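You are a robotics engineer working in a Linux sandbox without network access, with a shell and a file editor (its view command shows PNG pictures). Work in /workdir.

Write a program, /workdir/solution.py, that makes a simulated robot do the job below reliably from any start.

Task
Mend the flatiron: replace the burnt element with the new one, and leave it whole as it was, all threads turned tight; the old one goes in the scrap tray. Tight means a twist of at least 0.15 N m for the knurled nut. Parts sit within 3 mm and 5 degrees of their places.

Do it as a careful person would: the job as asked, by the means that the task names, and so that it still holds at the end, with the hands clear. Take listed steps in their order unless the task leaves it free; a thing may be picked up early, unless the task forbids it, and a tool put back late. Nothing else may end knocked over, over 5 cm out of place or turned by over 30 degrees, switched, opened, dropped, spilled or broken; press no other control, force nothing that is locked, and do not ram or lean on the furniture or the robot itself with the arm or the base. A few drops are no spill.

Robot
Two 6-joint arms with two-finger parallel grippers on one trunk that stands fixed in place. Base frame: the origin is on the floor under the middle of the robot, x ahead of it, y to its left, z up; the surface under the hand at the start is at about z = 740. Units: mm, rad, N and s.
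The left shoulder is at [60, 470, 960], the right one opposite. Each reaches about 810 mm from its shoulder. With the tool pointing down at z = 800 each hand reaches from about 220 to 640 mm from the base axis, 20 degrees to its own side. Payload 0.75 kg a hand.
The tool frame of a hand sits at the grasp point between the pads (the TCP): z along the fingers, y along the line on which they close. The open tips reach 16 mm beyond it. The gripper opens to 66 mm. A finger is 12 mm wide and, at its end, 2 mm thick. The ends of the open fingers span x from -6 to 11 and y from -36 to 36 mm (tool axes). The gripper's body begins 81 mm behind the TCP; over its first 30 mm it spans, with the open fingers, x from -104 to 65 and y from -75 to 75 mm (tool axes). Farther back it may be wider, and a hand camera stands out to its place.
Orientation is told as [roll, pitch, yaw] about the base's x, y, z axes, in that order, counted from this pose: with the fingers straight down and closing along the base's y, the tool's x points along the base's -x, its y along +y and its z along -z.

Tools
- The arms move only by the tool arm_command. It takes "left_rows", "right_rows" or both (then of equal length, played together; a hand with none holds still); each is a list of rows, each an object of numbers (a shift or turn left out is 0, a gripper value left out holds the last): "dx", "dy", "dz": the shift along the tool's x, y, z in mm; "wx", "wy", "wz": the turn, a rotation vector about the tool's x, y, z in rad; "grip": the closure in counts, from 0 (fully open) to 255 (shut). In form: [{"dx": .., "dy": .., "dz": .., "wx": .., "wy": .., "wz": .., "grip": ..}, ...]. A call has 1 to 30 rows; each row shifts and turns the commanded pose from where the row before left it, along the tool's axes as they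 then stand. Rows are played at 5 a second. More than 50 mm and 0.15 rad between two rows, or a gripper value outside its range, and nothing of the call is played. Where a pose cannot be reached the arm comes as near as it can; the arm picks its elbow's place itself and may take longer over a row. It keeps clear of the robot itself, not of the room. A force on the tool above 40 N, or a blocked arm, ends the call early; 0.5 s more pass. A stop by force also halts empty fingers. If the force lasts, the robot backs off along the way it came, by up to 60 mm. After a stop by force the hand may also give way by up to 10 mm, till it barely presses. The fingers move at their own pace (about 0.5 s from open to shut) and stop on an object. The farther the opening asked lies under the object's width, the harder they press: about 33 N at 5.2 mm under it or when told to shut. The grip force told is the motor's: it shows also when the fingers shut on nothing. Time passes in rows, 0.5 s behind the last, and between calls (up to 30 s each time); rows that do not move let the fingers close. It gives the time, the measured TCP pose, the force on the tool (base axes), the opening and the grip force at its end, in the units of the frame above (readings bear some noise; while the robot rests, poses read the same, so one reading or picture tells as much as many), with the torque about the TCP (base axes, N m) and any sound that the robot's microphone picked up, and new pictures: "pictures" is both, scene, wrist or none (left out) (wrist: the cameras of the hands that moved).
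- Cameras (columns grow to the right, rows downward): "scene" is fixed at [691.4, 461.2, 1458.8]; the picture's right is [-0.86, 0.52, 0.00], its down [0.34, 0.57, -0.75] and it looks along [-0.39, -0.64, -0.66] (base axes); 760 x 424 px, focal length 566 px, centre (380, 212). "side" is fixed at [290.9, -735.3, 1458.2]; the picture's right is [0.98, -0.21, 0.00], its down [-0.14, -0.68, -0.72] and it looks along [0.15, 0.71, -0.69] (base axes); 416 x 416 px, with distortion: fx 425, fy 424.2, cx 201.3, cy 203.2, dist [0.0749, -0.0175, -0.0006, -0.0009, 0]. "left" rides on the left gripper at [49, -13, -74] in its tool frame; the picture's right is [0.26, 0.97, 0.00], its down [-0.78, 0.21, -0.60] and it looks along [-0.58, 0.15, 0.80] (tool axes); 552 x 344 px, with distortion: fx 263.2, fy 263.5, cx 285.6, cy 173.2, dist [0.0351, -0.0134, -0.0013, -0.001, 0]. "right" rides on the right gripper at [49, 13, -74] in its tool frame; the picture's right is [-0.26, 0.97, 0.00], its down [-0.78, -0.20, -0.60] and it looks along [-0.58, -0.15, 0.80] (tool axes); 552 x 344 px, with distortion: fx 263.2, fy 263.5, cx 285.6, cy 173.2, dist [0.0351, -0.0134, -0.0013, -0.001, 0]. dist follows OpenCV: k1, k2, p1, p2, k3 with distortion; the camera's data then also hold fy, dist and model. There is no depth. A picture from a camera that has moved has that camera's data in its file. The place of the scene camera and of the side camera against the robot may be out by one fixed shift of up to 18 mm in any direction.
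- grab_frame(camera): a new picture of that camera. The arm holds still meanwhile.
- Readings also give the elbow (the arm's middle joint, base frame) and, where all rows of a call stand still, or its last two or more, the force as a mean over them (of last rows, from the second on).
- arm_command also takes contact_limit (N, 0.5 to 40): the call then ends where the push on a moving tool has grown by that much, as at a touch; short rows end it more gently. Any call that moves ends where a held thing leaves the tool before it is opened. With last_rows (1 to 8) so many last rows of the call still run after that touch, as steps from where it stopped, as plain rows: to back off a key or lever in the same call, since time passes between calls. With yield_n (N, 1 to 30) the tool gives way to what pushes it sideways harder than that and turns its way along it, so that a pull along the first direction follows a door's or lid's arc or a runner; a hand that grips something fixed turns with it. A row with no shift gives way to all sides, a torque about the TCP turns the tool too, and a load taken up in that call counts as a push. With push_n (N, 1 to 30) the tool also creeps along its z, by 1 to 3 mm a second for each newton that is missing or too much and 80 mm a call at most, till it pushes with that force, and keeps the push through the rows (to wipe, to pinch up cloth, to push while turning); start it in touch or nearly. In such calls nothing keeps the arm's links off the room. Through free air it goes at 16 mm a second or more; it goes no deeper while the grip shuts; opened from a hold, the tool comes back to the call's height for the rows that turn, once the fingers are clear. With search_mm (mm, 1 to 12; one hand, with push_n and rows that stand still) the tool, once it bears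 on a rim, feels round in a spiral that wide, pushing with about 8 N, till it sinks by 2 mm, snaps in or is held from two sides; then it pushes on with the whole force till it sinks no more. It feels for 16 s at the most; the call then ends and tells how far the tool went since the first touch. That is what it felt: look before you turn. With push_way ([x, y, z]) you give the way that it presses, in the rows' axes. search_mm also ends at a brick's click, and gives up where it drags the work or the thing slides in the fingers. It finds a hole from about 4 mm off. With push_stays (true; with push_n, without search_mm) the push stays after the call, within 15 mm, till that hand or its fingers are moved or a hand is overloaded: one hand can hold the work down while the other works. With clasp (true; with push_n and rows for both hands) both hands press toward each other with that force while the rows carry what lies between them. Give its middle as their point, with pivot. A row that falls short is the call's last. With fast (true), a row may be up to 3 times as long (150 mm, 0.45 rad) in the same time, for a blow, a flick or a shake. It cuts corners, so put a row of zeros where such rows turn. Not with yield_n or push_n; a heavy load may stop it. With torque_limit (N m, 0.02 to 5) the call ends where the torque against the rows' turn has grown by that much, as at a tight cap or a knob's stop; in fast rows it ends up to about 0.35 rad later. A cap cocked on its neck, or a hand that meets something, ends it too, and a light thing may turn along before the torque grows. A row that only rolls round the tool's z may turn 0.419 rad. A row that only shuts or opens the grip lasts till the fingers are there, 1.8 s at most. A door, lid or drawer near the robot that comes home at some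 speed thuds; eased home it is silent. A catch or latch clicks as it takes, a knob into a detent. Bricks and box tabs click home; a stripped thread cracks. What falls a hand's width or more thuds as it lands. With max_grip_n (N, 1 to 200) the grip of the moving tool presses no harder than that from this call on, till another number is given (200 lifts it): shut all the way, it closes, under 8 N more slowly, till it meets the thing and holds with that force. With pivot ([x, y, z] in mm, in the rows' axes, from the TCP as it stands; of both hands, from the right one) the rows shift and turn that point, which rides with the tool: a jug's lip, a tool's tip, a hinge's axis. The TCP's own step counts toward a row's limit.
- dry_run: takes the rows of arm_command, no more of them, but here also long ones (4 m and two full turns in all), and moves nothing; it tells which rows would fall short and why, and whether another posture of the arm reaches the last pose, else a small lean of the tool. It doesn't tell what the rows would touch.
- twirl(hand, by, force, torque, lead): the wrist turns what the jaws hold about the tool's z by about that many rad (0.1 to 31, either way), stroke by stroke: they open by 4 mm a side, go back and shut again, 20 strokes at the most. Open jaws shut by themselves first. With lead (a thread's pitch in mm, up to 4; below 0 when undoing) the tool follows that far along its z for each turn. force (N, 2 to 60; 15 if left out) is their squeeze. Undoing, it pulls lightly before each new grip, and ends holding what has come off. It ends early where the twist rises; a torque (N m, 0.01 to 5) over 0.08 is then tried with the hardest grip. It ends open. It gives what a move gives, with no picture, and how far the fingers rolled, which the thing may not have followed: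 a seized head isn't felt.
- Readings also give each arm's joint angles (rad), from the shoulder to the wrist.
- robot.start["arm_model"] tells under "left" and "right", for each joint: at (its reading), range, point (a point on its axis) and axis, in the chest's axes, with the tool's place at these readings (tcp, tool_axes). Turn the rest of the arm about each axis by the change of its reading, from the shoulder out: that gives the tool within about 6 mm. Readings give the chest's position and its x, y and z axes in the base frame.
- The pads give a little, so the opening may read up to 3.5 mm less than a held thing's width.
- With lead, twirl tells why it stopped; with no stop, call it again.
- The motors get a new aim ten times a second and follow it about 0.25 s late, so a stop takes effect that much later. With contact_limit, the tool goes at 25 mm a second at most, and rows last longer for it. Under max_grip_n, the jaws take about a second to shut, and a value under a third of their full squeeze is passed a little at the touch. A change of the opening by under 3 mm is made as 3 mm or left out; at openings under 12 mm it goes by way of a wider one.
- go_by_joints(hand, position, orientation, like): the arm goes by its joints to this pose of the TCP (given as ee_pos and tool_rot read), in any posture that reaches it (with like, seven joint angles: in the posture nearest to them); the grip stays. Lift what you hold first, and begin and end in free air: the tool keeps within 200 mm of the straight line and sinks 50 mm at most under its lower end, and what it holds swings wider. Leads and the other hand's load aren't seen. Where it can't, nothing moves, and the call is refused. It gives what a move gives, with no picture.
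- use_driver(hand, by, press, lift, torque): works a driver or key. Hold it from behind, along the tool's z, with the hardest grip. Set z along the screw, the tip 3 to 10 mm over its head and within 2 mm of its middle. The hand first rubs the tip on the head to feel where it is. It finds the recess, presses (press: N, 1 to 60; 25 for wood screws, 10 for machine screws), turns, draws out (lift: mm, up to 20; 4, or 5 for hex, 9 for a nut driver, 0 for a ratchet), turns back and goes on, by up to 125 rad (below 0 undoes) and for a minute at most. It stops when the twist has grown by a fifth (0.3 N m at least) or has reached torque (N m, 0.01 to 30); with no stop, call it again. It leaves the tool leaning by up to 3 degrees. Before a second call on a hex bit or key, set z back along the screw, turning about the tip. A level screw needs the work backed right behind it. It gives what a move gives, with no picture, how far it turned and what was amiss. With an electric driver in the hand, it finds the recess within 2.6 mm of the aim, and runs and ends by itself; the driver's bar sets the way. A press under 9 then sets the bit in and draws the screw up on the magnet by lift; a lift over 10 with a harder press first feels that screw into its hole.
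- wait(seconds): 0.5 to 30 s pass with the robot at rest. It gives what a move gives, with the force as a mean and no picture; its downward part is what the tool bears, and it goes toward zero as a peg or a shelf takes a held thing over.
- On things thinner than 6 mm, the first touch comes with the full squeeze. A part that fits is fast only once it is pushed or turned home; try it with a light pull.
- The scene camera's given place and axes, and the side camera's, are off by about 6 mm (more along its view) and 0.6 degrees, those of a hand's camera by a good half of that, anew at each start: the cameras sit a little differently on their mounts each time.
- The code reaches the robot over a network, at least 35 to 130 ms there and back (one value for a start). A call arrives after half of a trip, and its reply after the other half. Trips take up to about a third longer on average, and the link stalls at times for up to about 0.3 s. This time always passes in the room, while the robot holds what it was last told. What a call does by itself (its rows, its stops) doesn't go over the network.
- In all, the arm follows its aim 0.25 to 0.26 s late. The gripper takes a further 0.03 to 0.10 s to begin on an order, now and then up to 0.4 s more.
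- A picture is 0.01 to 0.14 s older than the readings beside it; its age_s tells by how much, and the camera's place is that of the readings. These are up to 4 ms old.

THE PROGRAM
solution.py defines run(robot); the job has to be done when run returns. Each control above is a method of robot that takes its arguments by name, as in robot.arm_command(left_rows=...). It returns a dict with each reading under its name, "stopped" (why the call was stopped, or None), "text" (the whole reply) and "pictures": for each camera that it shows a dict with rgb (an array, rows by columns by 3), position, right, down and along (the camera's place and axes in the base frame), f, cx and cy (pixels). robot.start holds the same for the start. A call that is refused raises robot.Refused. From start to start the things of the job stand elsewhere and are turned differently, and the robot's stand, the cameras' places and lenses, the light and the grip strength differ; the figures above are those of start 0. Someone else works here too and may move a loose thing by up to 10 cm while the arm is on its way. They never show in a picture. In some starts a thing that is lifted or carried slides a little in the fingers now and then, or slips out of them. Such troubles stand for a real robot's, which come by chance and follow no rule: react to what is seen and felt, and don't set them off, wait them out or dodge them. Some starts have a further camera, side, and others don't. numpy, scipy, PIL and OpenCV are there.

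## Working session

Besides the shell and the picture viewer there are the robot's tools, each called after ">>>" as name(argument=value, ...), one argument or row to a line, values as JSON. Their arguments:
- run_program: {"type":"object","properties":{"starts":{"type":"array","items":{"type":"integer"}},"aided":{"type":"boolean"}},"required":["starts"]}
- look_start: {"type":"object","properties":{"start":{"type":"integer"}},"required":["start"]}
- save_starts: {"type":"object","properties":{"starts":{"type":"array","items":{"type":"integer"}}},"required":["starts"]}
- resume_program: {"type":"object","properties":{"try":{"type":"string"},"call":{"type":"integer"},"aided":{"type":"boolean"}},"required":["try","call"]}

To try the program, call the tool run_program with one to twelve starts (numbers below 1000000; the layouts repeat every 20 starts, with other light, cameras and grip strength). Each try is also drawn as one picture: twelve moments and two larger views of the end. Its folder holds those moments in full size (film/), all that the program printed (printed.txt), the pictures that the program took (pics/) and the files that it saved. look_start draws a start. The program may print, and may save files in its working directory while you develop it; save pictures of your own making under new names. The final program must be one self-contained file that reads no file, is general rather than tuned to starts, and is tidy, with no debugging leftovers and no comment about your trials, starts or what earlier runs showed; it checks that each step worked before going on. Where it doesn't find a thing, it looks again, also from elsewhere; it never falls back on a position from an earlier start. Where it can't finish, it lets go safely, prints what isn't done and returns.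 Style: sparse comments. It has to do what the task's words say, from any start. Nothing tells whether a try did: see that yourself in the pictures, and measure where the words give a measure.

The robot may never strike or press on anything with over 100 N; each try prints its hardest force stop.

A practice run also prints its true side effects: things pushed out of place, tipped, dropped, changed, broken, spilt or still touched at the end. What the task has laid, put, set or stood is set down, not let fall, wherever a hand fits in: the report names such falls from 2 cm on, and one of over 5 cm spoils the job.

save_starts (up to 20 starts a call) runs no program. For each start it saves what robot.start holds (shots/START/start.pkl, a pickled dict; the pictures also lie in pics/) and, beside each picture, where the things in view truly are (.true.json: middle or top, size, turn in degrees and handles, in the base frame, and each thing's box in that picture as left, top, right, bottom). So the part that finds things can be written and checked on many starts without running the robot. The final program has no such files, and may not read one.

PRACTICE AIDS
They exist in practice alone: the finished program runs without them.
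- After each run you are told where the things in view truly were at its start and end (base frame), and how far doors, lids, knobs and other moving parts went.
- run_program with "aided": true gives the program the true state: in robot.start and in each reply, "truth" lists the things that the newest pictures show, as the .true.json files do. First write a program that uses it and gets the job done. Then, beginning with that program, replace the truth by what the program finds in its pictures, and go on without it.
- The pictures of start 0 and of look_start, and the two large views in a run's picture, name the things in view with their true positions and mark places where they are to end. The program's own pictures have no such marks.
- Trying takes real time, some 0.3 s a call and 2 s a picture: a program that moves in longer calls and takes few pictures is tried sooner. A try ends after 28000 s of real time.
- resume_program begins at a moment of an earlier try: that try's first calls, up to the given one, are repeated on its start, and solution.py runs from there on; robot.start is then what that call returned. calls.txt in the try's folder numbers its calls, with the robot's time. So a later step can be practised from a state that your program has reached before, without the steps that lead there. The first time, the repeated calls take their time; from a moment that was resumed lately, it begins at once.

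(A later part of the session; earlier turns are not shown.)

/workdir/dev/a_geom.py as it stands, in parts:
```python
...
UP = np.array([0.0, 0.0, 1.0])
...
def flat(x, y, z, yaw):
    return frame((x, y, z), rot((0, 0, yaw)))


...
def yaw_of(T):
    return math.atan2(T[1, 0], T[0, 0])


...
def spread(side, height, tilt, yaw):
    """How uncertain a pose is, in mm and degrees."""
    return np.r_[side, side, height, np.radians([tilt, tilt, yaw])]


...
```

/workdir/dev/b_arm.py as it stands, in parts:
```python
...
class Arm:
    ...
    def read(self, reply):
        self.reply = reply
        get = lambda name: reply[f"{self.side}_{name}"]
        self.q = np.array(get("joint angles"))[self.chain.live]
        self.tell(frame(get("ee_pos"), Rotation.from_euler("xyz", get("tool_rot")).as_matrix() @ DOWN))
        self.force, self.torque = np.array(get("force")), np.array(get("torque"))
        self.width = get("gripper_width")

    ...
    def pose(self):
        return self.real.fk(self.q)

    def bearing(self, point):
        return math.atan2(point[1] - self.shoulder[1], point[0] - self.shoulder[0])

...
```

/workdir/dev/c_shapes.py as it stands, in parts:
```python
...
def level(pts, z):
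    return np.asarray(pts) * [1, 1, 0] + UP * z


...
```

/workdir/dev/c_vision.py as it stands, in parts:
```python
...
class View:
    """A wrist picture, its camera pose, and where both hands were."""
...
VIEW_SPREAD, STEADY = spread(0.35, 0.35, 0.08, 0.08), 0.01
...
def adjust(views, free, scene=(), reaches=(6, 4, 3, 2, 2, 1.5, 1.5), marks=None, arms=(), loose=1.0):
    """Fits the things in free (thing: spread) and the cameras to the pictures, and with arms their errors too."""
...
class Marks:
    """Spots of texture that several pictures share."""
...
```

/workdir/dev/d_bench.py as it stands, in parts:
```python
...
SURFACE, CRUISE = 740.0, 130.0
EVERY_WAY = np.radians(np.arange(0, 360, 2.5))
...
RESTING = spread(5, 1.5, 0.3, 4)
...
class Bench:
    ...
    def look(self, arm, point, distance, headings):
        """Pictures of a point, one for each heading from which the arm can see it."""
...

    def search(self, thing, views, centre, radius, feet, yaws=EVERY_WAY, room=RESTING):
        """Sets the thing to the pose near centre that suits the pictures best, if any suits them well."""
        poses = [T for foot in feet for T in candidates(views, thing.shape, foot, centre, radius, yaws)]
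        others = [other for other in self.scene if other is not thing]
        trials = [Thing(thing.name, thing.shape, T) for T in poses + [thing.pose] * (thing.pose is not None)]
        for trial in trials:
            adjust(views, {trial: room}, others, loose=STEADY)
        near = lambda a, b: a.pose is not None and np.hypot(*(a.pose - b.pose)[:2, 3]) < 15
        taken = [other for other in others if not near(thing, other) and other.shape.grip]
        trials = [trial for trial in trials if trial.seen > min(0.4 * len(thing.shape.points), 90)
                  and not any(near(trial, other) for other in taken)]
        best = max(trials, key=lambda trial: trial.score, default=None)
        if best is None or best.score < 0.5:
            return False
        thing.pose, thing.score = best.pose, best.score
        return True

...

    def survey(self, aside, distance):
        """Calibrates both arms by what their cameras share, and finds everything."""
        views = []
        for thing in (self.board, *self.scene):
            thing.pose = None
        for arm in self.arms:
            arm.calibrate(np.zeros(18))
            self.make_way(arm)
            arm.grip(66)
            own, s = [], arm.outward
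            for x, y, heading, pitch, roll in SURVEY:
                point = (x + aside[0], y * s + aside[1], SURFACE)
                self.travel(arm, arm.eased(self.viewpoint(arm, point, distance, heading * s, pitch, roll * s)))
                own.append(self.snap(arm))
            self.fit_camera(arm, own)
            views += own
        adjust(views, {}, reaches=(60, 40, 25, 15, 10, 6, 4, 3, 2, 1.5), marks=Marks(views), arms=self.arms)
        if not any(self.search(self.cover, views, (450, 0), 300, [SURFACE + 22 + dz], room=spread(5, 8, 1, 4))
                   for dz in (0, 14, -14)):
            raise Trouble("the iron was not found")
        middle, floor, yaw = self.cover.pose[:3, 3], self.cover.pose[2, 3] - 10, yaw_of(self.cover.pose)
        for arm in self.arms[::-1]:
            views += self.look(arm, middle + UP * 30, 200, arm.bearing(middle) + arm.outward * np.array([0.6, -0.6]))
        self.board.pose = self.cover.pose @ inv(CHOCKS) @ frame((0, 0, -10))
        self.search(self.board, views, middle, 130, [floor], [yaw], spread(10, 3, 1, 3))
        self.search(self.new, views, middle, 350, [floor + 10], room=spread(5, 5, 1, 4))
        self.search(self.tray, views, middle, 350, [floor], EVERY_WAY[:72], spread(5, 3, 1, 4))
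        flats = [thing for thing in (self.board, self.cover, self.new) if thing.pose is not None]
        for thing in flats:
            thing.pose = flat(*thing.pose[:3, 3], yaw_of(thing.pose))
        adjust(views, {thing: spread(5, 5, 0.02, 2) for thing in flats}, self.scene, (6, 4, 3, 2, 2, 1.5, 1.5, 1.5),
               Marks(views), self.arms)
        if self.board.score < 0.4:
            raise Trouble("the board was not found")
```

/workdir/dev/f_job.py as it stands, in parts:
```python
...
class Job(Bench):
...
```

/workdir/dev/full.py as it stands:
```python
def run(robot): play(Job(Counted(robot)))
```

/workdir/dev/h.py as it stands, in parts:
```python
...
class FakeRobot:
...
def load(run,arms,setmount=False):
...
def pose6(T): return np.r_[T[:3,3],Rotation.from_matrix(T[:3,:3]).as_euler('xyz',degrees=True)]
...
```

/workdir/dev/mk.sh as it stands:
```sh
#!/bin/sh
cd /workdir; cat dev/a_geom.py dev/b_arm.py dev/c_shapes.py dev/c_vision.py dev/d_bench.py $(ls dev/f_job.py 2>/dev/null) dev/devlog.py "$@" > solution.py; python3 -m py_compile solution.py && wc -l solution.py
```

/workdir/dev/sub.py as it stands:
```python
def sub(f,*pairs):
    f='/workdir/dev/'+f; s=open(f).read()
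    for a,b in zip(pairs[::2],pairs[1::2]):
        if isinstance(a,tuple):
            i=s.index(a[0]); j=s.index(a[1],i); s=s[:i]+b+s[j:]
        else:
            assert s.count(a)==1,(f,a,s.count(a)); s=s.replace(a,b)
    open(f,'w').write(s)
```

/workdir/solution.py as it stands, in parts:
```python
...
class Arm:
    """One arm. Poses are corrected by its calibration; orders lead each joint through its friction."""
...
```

View /workdir/tmp/a.png

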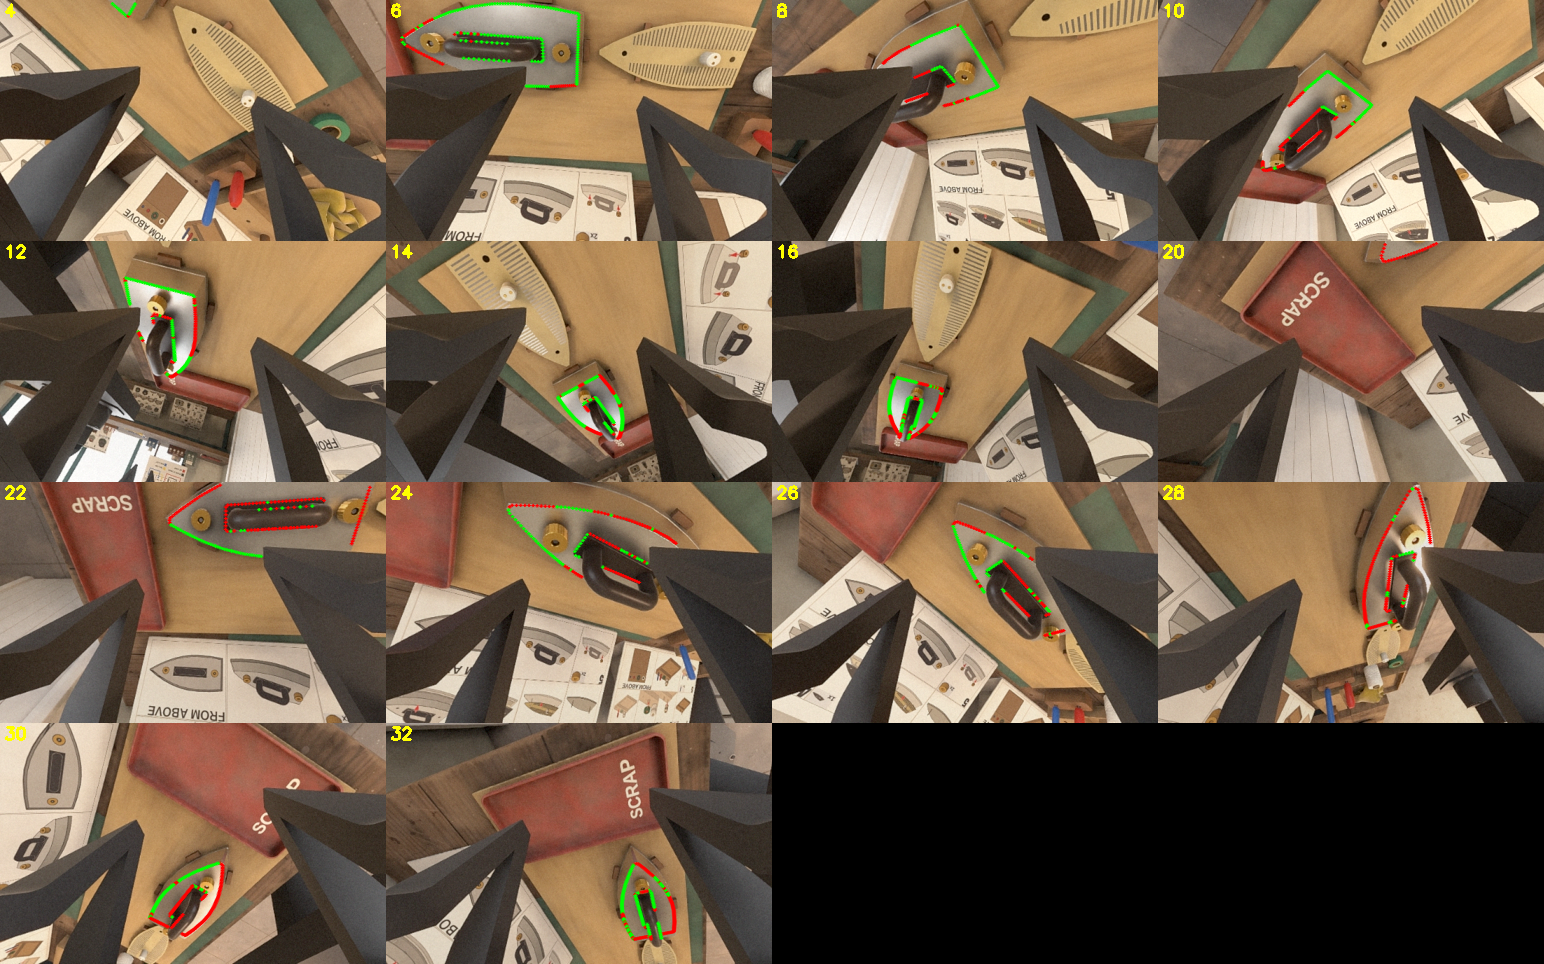

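```bash
cd /workdir && python3 - <<'E'
exec(open('dev/sub.py').read())
sub('d_bench.py','yaws=EVERY_WAY, room=RESTING):','yaws=EVERY_WAY, room=RESTING, loose=STEADY):',
'''            adjust(views, {trial: room}, others, loose=STEADY)
''','''            adjust(views, {trial: room}, others, loose=loose)
            for view in views:
                view.nudge = np.zeros(6)
''',
'''[SURFACE + 22 + dz], room=spread(5, 8, 1, 4))
''','''[SURFACE + 22 + dz], room=spread(5, 8, 1, 4), loose=3)
''',
'''        middle, floor, yaw = self.cover.pose[:3, 3], self.cover.pose[2, 3] - 10, yaw_of(self.cover.pose)
        for arm in self.arms[::-1]:
            views += self.look(arm, middle + UP * 30, 200, arm.bearing(middle) + arm.outward * np.array([0.6, -0.6]))
''','''        middle = self.cover.pose[:3, 3]
        for arm in self.arms[::-1]:
            views += self.look(arm, middle + UP * 30, 200, arm.bearing(middle) + arm.outward * np.array([0.6, -0.6]))
        marks = Marks(views)
        self.refine(views, marks)
        floor, yaw = self.cover.pose[2, 3] - 10, yaw_of(self.cover.pose)
''',
("        self.search(self.board,","        if self.board.score"),'''        self.search(self.board, views, middle, 130, [floor], [yaw], spread(10, 3, 1, 3), 1)
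        self.search(self.new, views, middle, 350, [floor + 10], room=spread(5, 5, 1, 4), loose=1)
        self.search(self.tray, views, middle, 350, [floor], EVERY_WAY[:72], spread(5, 3, 1, 4), 2)
        self.refine(views, marks)
''',
'''    def survey(self''','''    def refine(self, views, marks):
        """Fits the errors of both arms together with the things that are known to lie level."""
        flats = [thing for thing in (self.board, self.cover, self.new) if thing.pose is not None]
        for thing in flats:
            thing.pose = flat(*thing.pose[:3, 3], yaw_of(thing.pose))
        adjust(views, {thing: spread(5, 5, 0.02, 2) for thing in flats}, self.scene,
               (8, 6, 4, 3, 2, 2, 1.5, 1.5, 1.5), marks, self.arms)

    def survey(self''')
E
cat > tmp/v4.py <<'E'
exec(open('/workdir/dev/h.py').read())
import glob
class Off(Job):
    def travel(s,*a): pass
    def make_way(s,*a): pass
    def snap(s,arm):
        n=s.todo.pop(0); d=pickle.load(open(f'/workdir/runs/{s.run}/v/{n:04d}.pkl','rb')); assert d['side']==arm.side
        for a in s.arms: a.q,a.width=d['hands'][a.side][:2]
        v=View(arm,d['pic'],s.arms); v.n=n; s.V.append(v); return v
    def search(s,t,*a,**k):
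        t0=time.time(); ok=Job.search(s,t,*a,**k); print('  ',t.name,ok,round(t.score,2),pose6(t.pose).round(1) if ok else '',f'{time.time()-t0:.0f}s'); return ok
Arm.grip=lambda *a:None
for run in sys.argv[1:]:
    st=int(run.split('start')[1]); J=Off(FakeRobot(st)); J.run=run; J.V=[]
    ns=[int(f[-8:-4]) for f in sorted(glob.glob(f'/workdir/runs/{run}/v/*.pkl'))]
    J.todo=ns[:14]+ns[28:] if run=='025_start203' else ns
    d=pickle.load(open(f'/workdir/runs/{run}/v/{ns[0]:04d}.pkl','rb'))
    for a in J.arms: a.told_mount=d['cal'][a.side][2]
    print(run); J.survey((0,0),320)
    for t in (J.cover,J.board,J.new): print('   =',t.name,round(t.score,2),pose6(t.pose).round(1))
    print('   nudges',np.sqrt(np.mean([v.nudge**2 for v in J.V],0))*([1]*3+[57.3]*3))
E
(OMP_NUM_THREADS=1 python3 tmp/v4.py 025_start203 025_start205 025_start200 > tmp/o1 2>&1 &  OMP_NUM_THREADS=1 python3 tmp/v4.py 025_start207 025_start212 025_start215 > tmp/o2 2>&1; wait); cat tmp/o1 tmp/o2
```

```text
025_start203
   cover True 0.87 [360.3 -29.7 764.1   0.2   0.  -90.8] 6s
   board True 0.75 [419.9  -5.7 756.    0.5   0.2 -90.7] 3s
   new element True 0.89 [363.4 209.3 765.4   0.2   0.4 -90.6] 6s
   scrap tray True 0.84 [ 418.4 -247.3  752.3    0.1   -0.4   -0.6] 6s
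   = cover 0.88 [360.1 -30.8 764.2  -0.   -0.  -90.8]
   = board 0.84 [419.7  -5.5 755.7   0.   -0.  -90.7]
   = new element 0.88 [363.2 208.7 764.3  -0.    0.  -90.7]
   nudges [0.15 0.2  0.2  0.02 0.03 0.03]
025_start205
   cover True 0.89 [453.4 -22.5 760.    0.   -0.1 -89.9] 6s
   board True 0.63 [512.3  -3.5 750.1   0.8  -0.  -89.7] 3s
   new element True 0.91 [453.1 217.3 761.1  -0.1   0.2 -89.7] 6s
   scrap tray True 0.87 [ 515.3 -238.4  749.2   -0.2    0.     0.4] 6s
   = cover 0.9 [454.2 -23.  759.4  -0.   -0.  -89.9]
   = board 0.66 [512.3  -0.3 749.7   0.   -0.  -89.8]
   = new element 0.91 [453.2 216.4 759.3  -0.    0.  -89.8]
   nudges [0.19 0.21 0.2  0.04 0.03 0.04]
025_start200
   cover True 0.87 [ 362.1 -120.1  763.2   -0.1   -0.8  -89.4] 6s
   board True 0.76 [421.1 -94.7 754.2   0.3   0.1 -89.5] 3s
   new element True 0.96 [360.2 118.8 763.7  -0.    0.1 -89.5] 7s
   scrap tray True 0.84 [ 424.3 -336.4  752.1   -0.3   -0.1    0.6] 6s
   = cover 0.86 [ 362.  -120.5  763.7   -0.    -0.   -89.6]
   = board 0.8 [421.2 -95.1 754.2   0.    0.  -89.5]
   = new element 0.96 [360.1 118.6 763.5  -0.    0.  -89.5]
   nudges [0.13 0.23 0.19 0.03 0.03 0.02]
025_start207
   cover True 0.82 [353.5  26.2 761.2  -0.3   0.1 -90. ] 6s
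   board True 0.76 [413.1  51.5 754.2   0.5  -0.1 -89.9] 3s
   new element True 0.93 [353.4 265.7 763.3   0.2   0.  -89.8] 6s
   scrap tray True 0.87 [ 415.  -190.1  752.8   -0.3   -0.2    0.1] 5s
   = cover 0.9 [353.7  26.  763.5  -0.    0.  -90. ]
   = board 0.88 [413.2  51.9 754.5   0.   -0.  -89.9]
   = new element 0.93 [353.4 265.5 763.5  -0.    0.  -89.9]
   nudges [0.16 0.2  0.15 0.03 0.03 0.05]
025_start212
   cover True 0.82 [ 459.6 -122.4  769.     0.7   -0.5  -90.2] 6s
   board True 0.62 [516.3 -97.2 753.9   1.3  -0.2 -89.9] 3s
   new element True 0.92 [458.1 116.4 764.8   0.    0.2 -89.8] 6s
   scrap tray True 0.76 [ 520.  -338.2  752.9    0.1    0.2    0.3] 6s
   = cover 0.81 [ 457.8 -122.7  762.5   -0.    -0.   -89.9]
   = board 0.62 [516.1 -97.6 753.    0.   -0.  -89.8]
   = new element 0.92 [457.3 116.2 762.3  -0.    0.  -89.8]
   nudges [0.26 0.25 0.14 0.03 0.04 0.04]
025_start215
   cover True 0.9 [409.3 -77.4 765.6   0.2  -0.5 -90.7] 6s
   board True 0.72 [467.4 -52.1 753.7   0.9   0.  -90.7] 3s
   new element True 0.96 [411.7 161.8 764.3  -0.    0.1 -90.7] 6s
   scrap tray True 0.76 [ 465.7 -294.8  752.8   -0.2   -0.1   -0.6] 6s
   = cover 0.89 [408.  -78.  763.3  -0.   -0.  -90.7]
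   = board 0.77 [467.8 -51.5 753.9   0.   -0.  -90.8]
   = new element 0.96 [411.3 161.4 763.2  -0.    0.  -90.7]
   nudges [0.16 0.23 0.16 0.04 0.02 0.04]
```

```bash
cd /workdir; dev/mk.sh dev/full.py
```

```text
1619 solution.py
```

>>> run_program(
  starts=[200,205,207,212,215,209,221,224,226,234],
  aided=true,
)

```text
start 200: the program ran to its end; ended at 687 s after 291 calls; force stops 0; side effects: none; picture: runs/026_start200/film.png
truly, at the start (base frame, mm): new element middle [360.0, 106.0, 773.0], turned -90.0 degrees; iron cover middle [360.0, -138.0, 804.0], turned -90.0 degrees; knurled nut middle [360.0, -202.0, 802.0], turned -90.0 degrees; knurled nut middle [360.0, -47.0, 802.0], turned -90.0 degrees; scrap top [420.0, -343.0, 756.0], turned -90.0 degrees; scrap tray middle [420.0, -343.0, 763.0], turned -90.0 degrees; sole plate middle [360.0, -139.0, 779.0], turned -90.0 degrees; iron repair board middle [420.0, -100.0, 751.0], turned -90.0 degrees; flatiron leaflet middle [731.0, -217.0, 873.0], turned -89.0 degrees; thread cop middle [390.0, 275.0, 775.0], turned -90.0 degrees; binding tape roll middle [308.0, 275.0, 750.0], turned -90.0 degrees
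truly, at the end (base frame, mm): new element middle [360.0, 106.0, 773.0], turned -90.0 degrees; iron cover middle [361.0, -138.0, 804.0], turned -89.0 degrees; knurled nut middle [289.0, -209.0, 760.0], turned -173.0 degrees; knurled nut middle [398.0, 2.0, 760.0], turned 179.0 degrees; scrap top [420.0, -343.0, 756.0], turned -90.0 degrees; sole plate middle [361.0, -138.0, 779.0], turned -89.0 degrees; iron repair board middle [420.0, -100.0, 751.0], turned -90.0 degrees; scrap tray middle [420.0, -343.0, 763.0], turned -90.0 degrees; flatiron leaflet middle [731.0, -217.0, 873.0], turned -89.0 degrees; binding tape roll middle [308.0, 275.0, 750.0], turned -90.0 degrees; tool stand middle [502.0, 275.0, 754.0], turned -90.0 degrees
the cover is not properly between the fingers; trying again
the cover jams on the studs; trying again
the cover jams on the studs; trying again
the cover jams on the studs; trying again
the cover is not properly between the fingers; trying again
the cover jams on the studs; trying again
the cover jams on the studs; trying again
failed at 3 take off the cover Trouble('a step went wrong again and again')

start 205: the program ran to its end; ended at 730 s after 314 calls; force stops 0; side effects: none; picture: runs/026_start205/film.png
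truly, at the start (base frame, mm): new element middle [460.0, 206.0, 773.0], turned -90.0 degrees; iron cover middle [460.0, -38.0, 804.0], turned -90.0 degrees; knurled nut middle [460.0, -102.0, 802.0], turned -90.0 degrees; knurled nut middle [460.0, 53.0, 802.0], turned -90.0 degrees; scrap top [520.0, -243.0, 756.0], turned -90.0 degrees; sole plate middle [460.0, -39.0, 779.0], turned -90.0 degrees; iron repair board middle [520.0, 0.0, 751.0], turned -90.0 degrees; scrap tray middle [520.0, -243.0, 763.0], turned -90.0 degrees; binding tape roll middle [408.0, 375.0, 750.0], turned -90.0 degrees; thread cop middle [490.0, 375.0, 775.0], turned -90.0 degrees; wedge pusher middle [572.0, 375.0, 791.0], turned -90.0 degrees
truly, at the end (base frame, mm): new element middle [460.0, 205.0, 773.0], turned -90.0 degrees; iron cover middle [461.0, -42.0, 804.0], turned -91.0 degrees; knurled nut middle [396.0, -135.0, 760.0], turned 0.0 degrees; knurled nut middle [505.0, 105.0, 760.0], turned -174.0 degrees; scrap top [520.0, -243.0, 756.0], turned -90.0 degrees; sole plate middle [461.0, -42.0, 779.0], turned -91.0 degrees; iron repair board middle [520.0, 0.0, 751.0], turned -90.0 degrees; scrap tray middle [520.0, -243.0, 763.0], turned -90.0 degrees; flatiron leaflet middle [822.0, 20.0, 873.0], turned -89.0 degrees; thread cop middle [490.0, 375.0, 775.0], turned -90.0 degrees; binding tape roll middle [408.0, 375.0, 750.0], turned -90.0 degrees; wedge pusher middle [572.0, 375.0, 791.0], turned -90.0 degrees; coil drift middle [632.0, 375.0, 803.0], turned -90.0 degrees; tool stand middle [602.0, 375.0, 754.0], turned -90.0 degrees
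the cover jams on the studs; trying again
the cover jams on the studs; trying again
the cover jams on the studs; trying again
the cover jams on the studs; trying again
the cover jams on the studs; trying again
the cover jams on the studs; trying again
the cover jams on the studs; trying again
failed at 3 take off the cover Trouble('a step went wrong again and again')

start 207: the program ran to its end; ended at 816 s after 343 calls; force stops 0; side effects: none; picture: runs/026_start207/film.png
truly, at the start (base frame, mm): new element middle [360.0, 256.0, 773.0], turned -90.0 degrees; iron cover middle [360.0, 12.0, 804.0], turned -90.0 degrees; knurled nut middle [360.0, -52.0, 802.0], turned -90.0 degrees; knurled nut middle [360.0, 103.0, 802.0], turned -90.0 degrees; scrap top [420.0, -193.0, 756.0], turned -90.0 degrees; scrap tray middle [420.0, -193.0, 763.0], turned -90.0 degrees; sole plate middle [360.0, 11.0, 779.0], turned -90.0 degrees; iron repair board middle [420.0, 50.0, 751.0], turned -90.0 degrees; thread cop middle [390.0, 425.0, 775.0], turned -90.0 degrees; wedge pusher middle [472.0, 425.0, 791.0], turned -90.0 degrees; binding tape roll middle [308.0, 425.0, 750.0], turned -90.0 degrees; coil drift middle [532.0, 425.0, 803.0], turned -90.0 degrees
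truly, at the end (base frame, mm): new element middle [360.0, 256.0, 773.0], turned -90.0 degrees; pressure plate middle [361.0, 14.0, 774.0], turned -90.0 degrees; iron cover middle [497.0, 36.0, 794.0], turned -90.0 degrees; knurled nut middle [295.0, -77.0, 760.0], turned -126.0 degrees; knurled nut middle [406.0, 164.0, 760.0], turned -89.0 degrees; burnt element middle [361.0, 14.0, 773.0], turned -90.0 degrees; scrap top [420.0, -193.0, 756.0], turned -90.0 degrees; iron repair board middle [420.0, 50.0, 751.0], turned -90.0 degrees; sole plate middle [361.0, 9.0, 779.0], turned -90.0 degrees; flatiron leaflet middle [713.0, 60.0, 873.0], turned -90.0 degrees; scrap tray middle [420.0, -193.0, 763.0], turned -90.0 degrees; wedge pusher middle [472.0, 425.0, 791.0], turned -90.0 degrees; coil drift middle [532.0, 425.0, 803.0], turned -90.0 degrees; tool stand middle [502.0, 425.0, 754.0], turned -90.0 degrees; thread cop middle [390.0, 425.0, 775.0], turned -90.0 degrees; binding tape roll middle [308.0, 425.0, 750.0], turned -90.0 degrees
the cover jams on the studs; trying again
the cover has shifted in the hand; trying again
the cover has shifted in the hand; trying again
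the cover has shifted in the hand; trying again
the cover has shifted in the hand; trying again
the cover has shifted in the hand; trying again
the cover has shifted in the hand; trying again
failed at 3 take off the cover Trouble('a step went wrong again and again')

start 212: the program ran to its end; ended at 631 s after 260 calls; force stops 0; side effects: none; picture: runs/026_start212/film.png
truly, at the start (base frame, mm): new element middle [460.0, 106.0, 773.0], turned -90.0 degrees; iron cover middle [460.0, -138.0, 804.0], turned -90.0 degrees; knurled nut middle [460.0, -202.0, 802.0], turned -90.0 degrees; knurled nut middle [460.0, -47.0, 802.0], turned -90.0 degrees; scrap top [520.0, -343.0, 756.0], turned -90.0 degrees; sole plate middle [460.0, -139.0, 779.0], turned -90.0 degrees; iron repair board middle [520.0, -100.0, 751.0], turned -90.0 degrees; binding tape roll middle [408.0, 275.0, 750.0], turned -90.0 degrees; thread cop middle [490.0, 275.0, 775.0], turned -90.0 degrees; wedge pusher middle [572.0, 275.0, 791.0], turned -90.0 degrees; scrap tray middle [520.0, -343.0, 763.0], turned -90.0 degrees; coil drift middle [632.0, 275.0, 803.0], turned -90.0 degrees; tool stand middle [602.0, 275.0, 754.0], turned -90.0 degrees
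truly, at the end (base frame, mm): new element middle [460.0, 106.0, 773.0], turned -90.0 degrees; iron cover middle [462.0, -136.0, 804.0], turned -89.0 degrees; knurled nut middle [390.0, -208.0, 760.0], turned -113.0 degrees; knurled nut middle [406.0, -233.0, 760.0], turned 114.0 degrees; scrap top [520.0, -343.0, 756.0], turned -90.0 degrees; sole plate middle [462.0, -137.0, 779.0], turned -89.0 degrees; iron repair board middle [520.0, -100.0, 751.0], turned -90.0 degrees; scrap tray middle [520.0, -343.0, 763.0], turned -90.0 degrees; duster middle [503.0, 463.0, 771.0], its own corners [[486.0, 465.0, 751.0], [521.0, 377.0, 764.0], [503.0, 504.0, 767.0], [533.0, 562.0, 768.0]], 18% lying open; binding tape roll middle [408.0, 275.0, 750.0], turned -90.0 degrees; thread cop middle [490.0, 275.0, 775.0], turned -90.0 degrees; wedge pusher middle [572.0, 275.0, 791.0], turned -90.0 degrees; caddy middle [530.0, 450.0, 790.0], turned -90.0 degrees; flatiron leaflet middle [808.0, -119.0, 873.0], turned -96.0 degrees; coil drift middle [632.0, 275.0, 803.0], turned -90.0 degrees; tool stand middle [602.0, 275.0, 754.0], turned -90.0 degrees
the cover is not properly between the fingers; trying again
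the cover is not properly between the fingers; trying again
the cover is not properly between the fingers; trying again
the cover is not properly between the fingers; trying again
the cover is not properly between the fingers; trying again
the cover is not properly between the fingers; trying again
the cover is not properly between the fingers; trying again
failed at 3 take off the cover Trouble('a step went wrong again and again')

start 215: the program ran to its end; ended at 665 s after 300 calls; force stops 0; side effects: none; picture: runs/026_start215/film.png
truly, at the start (base frame, mm): new element middle [410.0, 156.0, 773.0], turned -90.0 degrees; iron cover middle [410.0, -88.0, 804.0], turned -90.0 degrees; knurled nut middle [410.0, -152.0, 802.0], turned -90.0 degrees; knurled nut middle [410.0, 3.0, 802.0], turned -90.0 degrees; scrap top [470.0, -293.0, 756.0], turned -90.0 degrees; sole plate middle [410.0, -88.0, 779.0], turned -90.0 degrees; thread cop middle [440.0, 325.0, 775.0], turned -90.0 degrees; binding tape roll middle [358.0, 325.0, 750.0], turned -90.0 degrees; iron repair board middle [470.0, -50.0, 751.0], turned -90.0 degrees; wedge pusher middle [522.0, 325.0, 791.0], turned -90.0 degrees; scrap tray middle [470.0, -293.0, 763.0], turned -90.0 degrees; coil drift middle [582.0, 325.0, 803.0], turned -90.0 degrees; tool stand middle [552.0, 325.0, 754.0], turned -90.0 degrees
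truly, at the end (base frame, mm): new element middle [410.0, 156.0, 773.0], turned -90.0 degrees; iron cover middle [412.0, -88.0, 804.0], turned -90.0 degrees; knurled nut middle [338.0, -158.0, 760.0], turned 165.0 degrees; knurled nut middle [346.0, -184.0, 760.0], turned 112.0 degrees; scrap top [470.0, -293.0, 756.0], turned -90.0 degrees; sole plate middle [411.0, -88.0, 779.0], turned -90.0 degrees; iron repair board middle [470.0, -50.0, 751.0], turned -90.0 degrees; scrap tray middle [470.0, -293.0, 763.0], turned -90.0 degrees; flatiron leaflet middle [750.0, -82.0, 873.0], turned -88.0 degrees; thread cop middle [440.0, 325.0, 775.0], turned -90.0 degrees; binding tape roll middle [358.0, 325.0, 750.0], turned -90.0 degrees; wedge pusher middle [522.0, 325.0, 791.0], turned -90.0 degrees; tool stand middle [552.0, 325.0, 754.0], turned -90.0 degrees
the cover is not properly between the fingers; trying again
the cover is not properly between the fingers; trying again
the cover is not properly between the fingers; trying again
the cover is not properly between the fingers; trying again
the cover is not properly between the fingers; trying again
the cover is not properly between the fingers; trying again
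the cover is not properly between the fingers; trying again
failed at 3 take off the cover Trouble('a step went wrong again and again')

start 209: the program ran to its end; ended at 1067 s after 541 calls; force stops 0; side effects: none; picture: runs/026_start209/film.png
truly, at the start (base frame, mm): new element middle [410.0, 206.0, 773.0], turned -90.0 degrees; iron cover middle [410.0, -38.0, 804.0], turned -90.0 degrees; knurled nut middle [410.0, -102.0, 802.0], turned -90.0 degrees; knurled nut middle [410.0, 53.0, 802.0], turned -90.0 degrees; scrap top [470.0, -243.0, 756.0], turned -90.0 degrees; sole plate middle [410.0, -38.0, 779.0], turned -90.0 degrees; iron repair board middle [470.0, 0.0, 751.0], turned -90.0 degrees; thread cop middle [440.0, 375.0, 775.0], turned -90.0 degrees; binding tape roll middle [358.0, 375.0, 750.0], turned -90.0 degrees; scrap tray middle [470.0, -243.0, 763.0], turned -90.0 degrees; wedge pusher middle [522.0, 375.0, 791.0], turned -90.0 degrees; coil drift middle [582.0, 375.0, 803.0], turned -90.0 degrees; tool stand middle [552.0, 375.0, 754.0], turned -90.0 degrees
truly, at the end (base frame, mm): new element middle [410.0, -36.0, 773.0], turned -89.0 degrees; pressure plate middle [410.0, -37.0, 774.0], turned -90.0 degrees; iron cover middle [555.0, -11.0, 794.0], turned -88.0 degrees; knurled nut middle [339.0, -110.0, 760.0], turned -152.0 degrees; knurled nut middle [452.0, 118.0, 760.0], turned -176.0 degrees; burnt element middle [471.0, -243.0, 767.0], turned -180.0 degrees; scrap top [471.0, -243.0, 756.0], turned -90.0 degrees; iron repair board middle [471.0, 0.0, 751.0], turned -90.0 degrees; sole plate middle [411.0, -41.0, 779.0], turned -90.0 degrees; flatiron leaflet middle [781.0, 2.0, 873.0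], turned -92.0 degrees; scrap tray middle [471.0, -243.0, 763.0], turned -90.0 degrees; wedge pusher middle [522.0, 375.0, 791.0], turned -90.0 degrees; coil drift middle [582.0, 375.0, 803.0], turned -90.0 degrees; tool stand middle [552.0, 375.0, 754.0], turned -90.0 degrees; thread cop middle [440.0, 375.0, 775.0], turned -90.0 degrees; binding tape roll middle [358.0, 375.0, 750.0], turned -90.0 degrees
the cover has shifted in the hand; trying again
the cover has shifted in the hand; trying again
the cover has shifted in the hand; trying again
the cover is not properly between the fingers; trying again
the cover is not properly between the fingers; trying again
the cover is not properly between the fingers; trying again
the cover is not properly between the fingers; trying again
failed at 9 put back the cover Trouble('a step went wrong again and again')

start 221: the program ran to its end; ended at 1148 s after 530 calls; force stops 0; side effects: none; picture: runs/026_start221/film.png
truly, at the start (base frame, mm): new element middle [360.0, 206.0, 773.0], turned -90.0 degrees; iron cover middle [360.0, -38.0, 804.0], turned -90.0 degrees; knurled nut middle [360.0, -102.0, 802.0], turned -90.0 degrees; knurled nut middle [360.0, 53.0, 802.0], turned -90.0 degrees; scrap top [420.0, -243.0, 756.0], turned -90.0 degrees; sole plate middle [360.0, -39.0, 779.0], turned -90.0 degrees; iron repair board middle [420.0, 0.0, 751.0], turned -90.0 degrees; thread cop middle [390.0, 375.0, 775.0], turned -90.0 degrees; wedge pusher middle [472.0, 375.0, 791.0], turned -90.0 degrees; binding tape roll middle [308.0, 375.0, 750.0], turned -90.0 degrees; coil drift middle [532.0, 375.0, 803.0], turned -90.0 degrees; scrap tray middle [420.0, -243.0, 763.0], turned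 -90.0 degrees; tool stand middle [502.0, 375.0, 754.0], turned -90.0 degrees; flatiron leaflet middle [713.0, 24.0, 873.0], turned -84.0 degrees
truly, at the end (base frame, mm): new element middle [361.0, -38.0, 773.0], turned -91.0 degrees; iron cover middle [361.0, -39.0, 804.0], turned -91.0 degrees; knurled nut middle [360.0, -104.0, 802.0], turned -148.0 degrees; knurled nut middle [362.0, 51.0, 802.0], turned -45.0 degrees; burnt element middle [422.0, -243.0, 767.0], turned -180.0 degrees; scrap top [421.0, -243.0, 756.0], turned -90.0 degrees; thread cop middle [390.0, 375.0, 775.0], turned -90.0 degrees; wedge pusher middle [472.0, 375.0, 791.0], turned -90.0 degrees; binding tape roll middle [308.0, 375.0, 750.0], turned -90.0 degrees; coil drift middle [532.0, 375.0, 803.0], turned -90.0 degrees; duster middle [403.0, 563.0, 771.0], its own corners [[386.0, 565.0, 751.0], [421.0, 477.0, 764.0], [403.0, 604.0, 767.0], [433.0, 662.0, 768.0]], 18% lying open; tool stand middle [502.0, 375.0, 754.0], turned -90.0 degrees; scrap tray middle [421.0, -243.0, 763.0], turned -90.0 degrees; caddy middle [430.0, 550.0, 790.0], turned -90.0 degrees; caddy leaflet middle [734.0, 470.0, 873.0], turned -90.0 degrees
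done

start 224: the program ran to its end; ended at 1260 s after 567 calls; force stops 0; side effects: none; picture: runs/026_start224/film.png
truly, at the start (base frame, mm): new element middle [360.0, 206.0, 773.0], turned -90.0 degrees; iron cover middle [360.0, -38.0, 804.0], turned -90.0 degrees; knurled nut middle [360.0, -102.0, 802.0], turned -90.0 degrees; knurled nut middle [360.0, 53.0, 802.0], turned -90.0 degrees; scrap top [420.0, -243.0, 756.0], turned -90.0 degrees; sole plate middle [360.0, -39.0, 779.0], turned -90.0 degrees; scrap tray middle [420.0, -243.0, 763.0], turned -90.0 degrees; iron repair board middle [420.0, 0.0, 751.0], turned -90.0 degrees; thread cop middle [390.0, 375.0, 775.0], turned -90.0 degrees; wedge pusher middle [472.0, 375.0, 791.0], turned -90.0 degrees; binding tape roll middle [308.0, 375.0, 750.0], turned -90.0 degrees; coil drift middle [532.0, 375.0, 803.0], turned -90.0 degrees; tool stand middle [502.0, 375.0, 754.0], turned -90.0 degrees; flatiron leaflet middle [723.0, 25.0, 873.0], turned -91.0 degrees
truly, at the end (base frame, mm): new element middle [360.0, -34.0, 773.0], turned -90.0 degrees; iron cover middle [359.0, -36.0, 804.0], turned -91.0 degrees; knurled nut middle [359.0, -101.0, 802.0], turned 84.0 degrees; knurled nut middle [360.0, 54.0, 802.0], turned -135.0 degrees; burnt element middle [421.0, -243.0, 767.0], turned -179.0 degrees; scrap top [420.0, -243.0, 756.0], turned -90.0 degrees; thread cop middle [390.0, 375.0, 775.0], turned -90.0 degrees; wedge pusher middle [472.0, 375.0, 791.0], turned -90.0 degrees; binding tape roll middle [308.0, 375.0, 750.0], turned -90.0 degrees; coil drift middle [532.0, 375.0, 803.0], turned -90.0 degrees; duster middle [403.0, 563.0, 771.0], its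 own corners [[386.0, 565.0, 751.0], [421.0, 477.0, 764.0], [403.0, 604.0, 767.0], [433.0, 662.0, 768.0]], 18% lying open; tool stand middle [502.0, 375.0, 754.0], turned -90.0 degrees; caddy middle [430.0, 550.0, 790.0], turned -90.0 degrees; scrap tray middle [420.0, -243.0, 763.0], turned -90.0 degrees; caddy leaflet middle [734.0, 470.0, 873.0], turned -90.0 degrees
the left arm was stopped: stopped in row 4 (left hand): the held thing left the tool; the commanded pose is now the measured one; trying again
done

start 226: the program ran to its end; ended at 598 s after 267 calls; force stops 0; side effects: none; picture: runs/026_start226/film.png
truly, at the start (base frame, mm): new element middle [360.0, 206.0, 773.0], turned -90.0 degrees; iron cover middle [360.0, -38.0, 804.0], turned -90.0 degrees; knurled nut middle [360.0, -102.0, 802.0], turned -90.0 degrees; knurled nut middle [360.0, 53.0, 802.0], turned -90.0 degrees; scrap top [420.0, -243.0, 756.0], turned -90.0 degrees; sole plate middle [360.0, -39.0, 779.0], turned -90.0 degrees; scrap tray middle [420.0, -243.0, 763.0], turned -90.0 degrees; iron repair board middle [420.0, 0.0, 751.0], turned -90.0 degrees; thread cop middle [390.0, 375.0, 775.0], turned -90.0 degrees; wedge pusher middle [472.0, 375.0, 791.0], turned -90.0 degrees; binding tape roll middle [308.0, 375.0, 750.0], turned -90.0 degrees; coil drift middle [532.0, 375.0, 803.0], turned -90.0 degrees; tool stand middle [502.0, 375.0, 754.0], turned -90.0 degrees
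truly, at the end (base frame, mm): new element middle [360.0, 142.0, 792.0], turned -90.0 degrees; pressure plate middle [458.0, -97.0, 767.0], turned -138.0 degrees; iron cover middle [493.0, 186.0, 794.0], turned -90.0 degrees; knurled nut middle [289.0, -108.0, 760.0], turned 123.0 degrees; knurled nut middle [404.0, 116.0, 760.0], turned -134.0 degrees; burnt element middle [422.0, -243.0, 767.0], turned -179.0 degrees; scrap top [420.0, -243.0, 756.0], turned -90.0 degrees; sole plate middle [361.0, -38.0, 779.0], turned -90.0 degrees; iron repair board middle [420.0, 0.0, 751.0], turned -90.0 degrees; thread cop middle [390.0, 375.0, 775.0], turned -90.0 degrees; wedge pusher middle [472.0, 375.0, 791.0], turned -90.0 degrees; binding tape roll middle [308.0, 375.0, 750.0], turned -90.0 degrees; coil drift middle [532.0, 375.0, 803.0], turned -90.0 degrees; duster middle [403.0, 563.0, 771.0], its own corners [[386.0, 565.0, 751.0], [421.0, 477.0, 764.0], [403.0, 604.0, 767.0], [433.0, 662.0, 768.0]], 18% lying open; tool stand middle [502.0, 375.0, 754.0], turned -90.0 degrees; caddy middle [430.0, 550.0, 790.0], turned -90.0 degrees
the left arm was stopped: stopped in row 6 (left hand): the held thing left the tool; the commanded pose is now the measured one; trying again
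failed at 6 fit the new element Trouble('the new element was not found')

start 234: the program ran to its end; ended at 679 s after 293 calls; force stops 0; side effects: none; picture: runs/026_start234/film.png
truly, at the start (base frame, mm): new element middle [460.0, 106.0, 773.0], turned -90.0 degrees; iron cover middle [460.0, -138.0, 804.0], turned -90.0 degrees; knurled nut middle [460.0, -202.0, 802.0], turned -90.0 degrees; knurled nut middle [460.0, -47.0, 802.0], turned -90.0 degrees; scrap top [520.0, -343.0, 756.0], turned -90.0 degrees; sole plate middle [460.0, -138.0, 779.0], turned -90.0 degrees; binding tape roll middle [408.0, 275.0, 750.0], turned -90.0 degrees; thread cop middle [490.0, 275.0, 775.0], turned -90.0 degrees; iron repair board middle [520.0, -100.0, 751.0], turned -90.0 degrees; wedge pusher middle [572.0, 275.0, 791.0], turned -90.0 degrees; coil drift middle [632.0, 275.0, 803.0], turned -90.0 degrees; tool stand middle [602.0, 275.0, 754.0], turned -90.0 degrees; scrap tray middle [520.0, -343.0, 763.0], turned -90.0 degrees
truly, at the end (base frame, mm): new element middle [460.0, 106.0, 773.0], turned -90.0 degrees; iron cover middle [462.0, -136.0, 804.0], turned -89.0 degrees; knurled nut middle [390.0, -204.0, 760.0], turned 54.0 degrees; knurled nut middle [406.0, -232.0, 760.0], turned 176.0 degrees; scrap top [520.0, -342.0, 756.0], turned -90.0 degrees; sole plate middle [462.0, -137.0, 779.0], turned -89.0 degrees; iron repair board middle [520.0, -99.0, 751.0], turned -90.0 degrees; scrap tray middle [520.0, -342.0, 763.0], turned -90.0 degrees; duster middle [503.0, 463.0, 771.0], its own corners [[486.0, 465.0, 751.0], [521.0, 377.0, 764.0], [503.0, 504.0, 767.0], [533.0, 563.0, 768.0]], 18% lying open; binding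 tape roll middle [408.0, 275.0, 750.0], turned -90.0 degrees; thread cop middle [490.0, 275.0, 775.0], turned -90.0 degrees; wedge pusher middle [572.0, 275.0, 791.0], turned -90.0 degrees; caddy middle [530.0, 450.0, 790.0], turned -90.0 degrees; flatiron leaflet middle [804.0, -208.0, 873.0], turned -97.0 degrees; coil drift middle [632.0, 275.0, 803.0], turned -90.0 degrees; tool stand middle [602.0, 275.0, 754.0], turned -90.0 degrees
the right arm cannot reach [463. -39. 857.]; trying again
the cover is not properly between the fingers; trying again
the cover is not properly between the fingers; trying again
the cover is not properly between the fingers; trying again
the cover is not properly between the fingers; trying again
the cover is not properly between the fingers; trying again
the cover is not properly between the fingers; trying again
the cover is not properly between the fingers; trying again
failed at 3 take off the cover Trouble('a step went wrong again and again')
```

```bash
cd /workdir; for r in runs/025_start2* runs/026_start2*; do python3 - $r <<'E'
import sys,re
L=open(sys.argv[1]+'/log.txt').read().split('\n'); plan=None; out=[]
for i,l in enumerate(L):
    if l.startswith('  plan '): plan=l
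    m=re.search(r'1r . p.* T (\[.*\]) w ([0-9.]+) (3[0-9]|2[5-9])\.',l)
    if m and plan and 'cover' in plan and L[i-1].startswith('  approach'):
        g=re.search(r'(left|right) \[ *(\S+) +(\S+) +(\S+?) *\]',plan); out.append(f"{g[1][0]} r{(float(g[2])%360)-180:.0f} p{float(g[3]):.0f} w{m[2]}")
print(sys.argv[1][5:],'; '.join(list(dict.fromkeys(out))[:5]))
E
done
```

```text
025_start200 r r0 p0 w18.6
025_start203 l r-6 p4 w19.0
025_start205 l r-17 p20 w21.4; l r-23 p44 w21.4; l r-17 p48 w20.4; l r-23 p44 w22.3; l r-6 p56 w19.1
025_start207 l r-11 p20 w20.2; l r-11 p20 w19.6; l r-17 p16 w20.9; l r-17 p24 w20.2; l r-17 p28 w20.3
025_start212 r r23 p12 w22.4; r r23 p12 w22.6; r r23 p12 w22.7
025_start215 r r17 p8 w21.2; r r23 p20 w22.0; r r17 p28 w20.2; r r17 p24 w20.2; r r23 p28 w21.2
026_start200 l r-22 p38 w21.8; l r-23 p42 w21.1; l r-22 p38 w21.6; l r-22 p38 w21.4; l r-22 p38 w21.5
026_start205 l r-18 p19 w21.2; l r-18 p19 w21.4; l r-18 p19 w21.6; l r-19 p23 w21.6; l r-19 p23 w21.4
026_start207 l r-18 p11 w21.1; l r-18 p11 w21.2
026_start209 l r-12 p12 w19.9; l r-12 p12 w20.1; l r-12 p12 w20.2; l r-12 p12 w20.4; l r-32 p24 w23.1
026_start212 r r23 p11 w22.1; r r23 p11 w22.6; r r23 p11 w22.7
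026_start215 l r-26 p26 w22.7; l r-26 p26 w23.0
026_start221 l r0 p4 w18.5
026_start224 l r0 p4 w18.6
026_start226 l r0 p4 w18.6
026_start234 r r29 p7 w23.5
```

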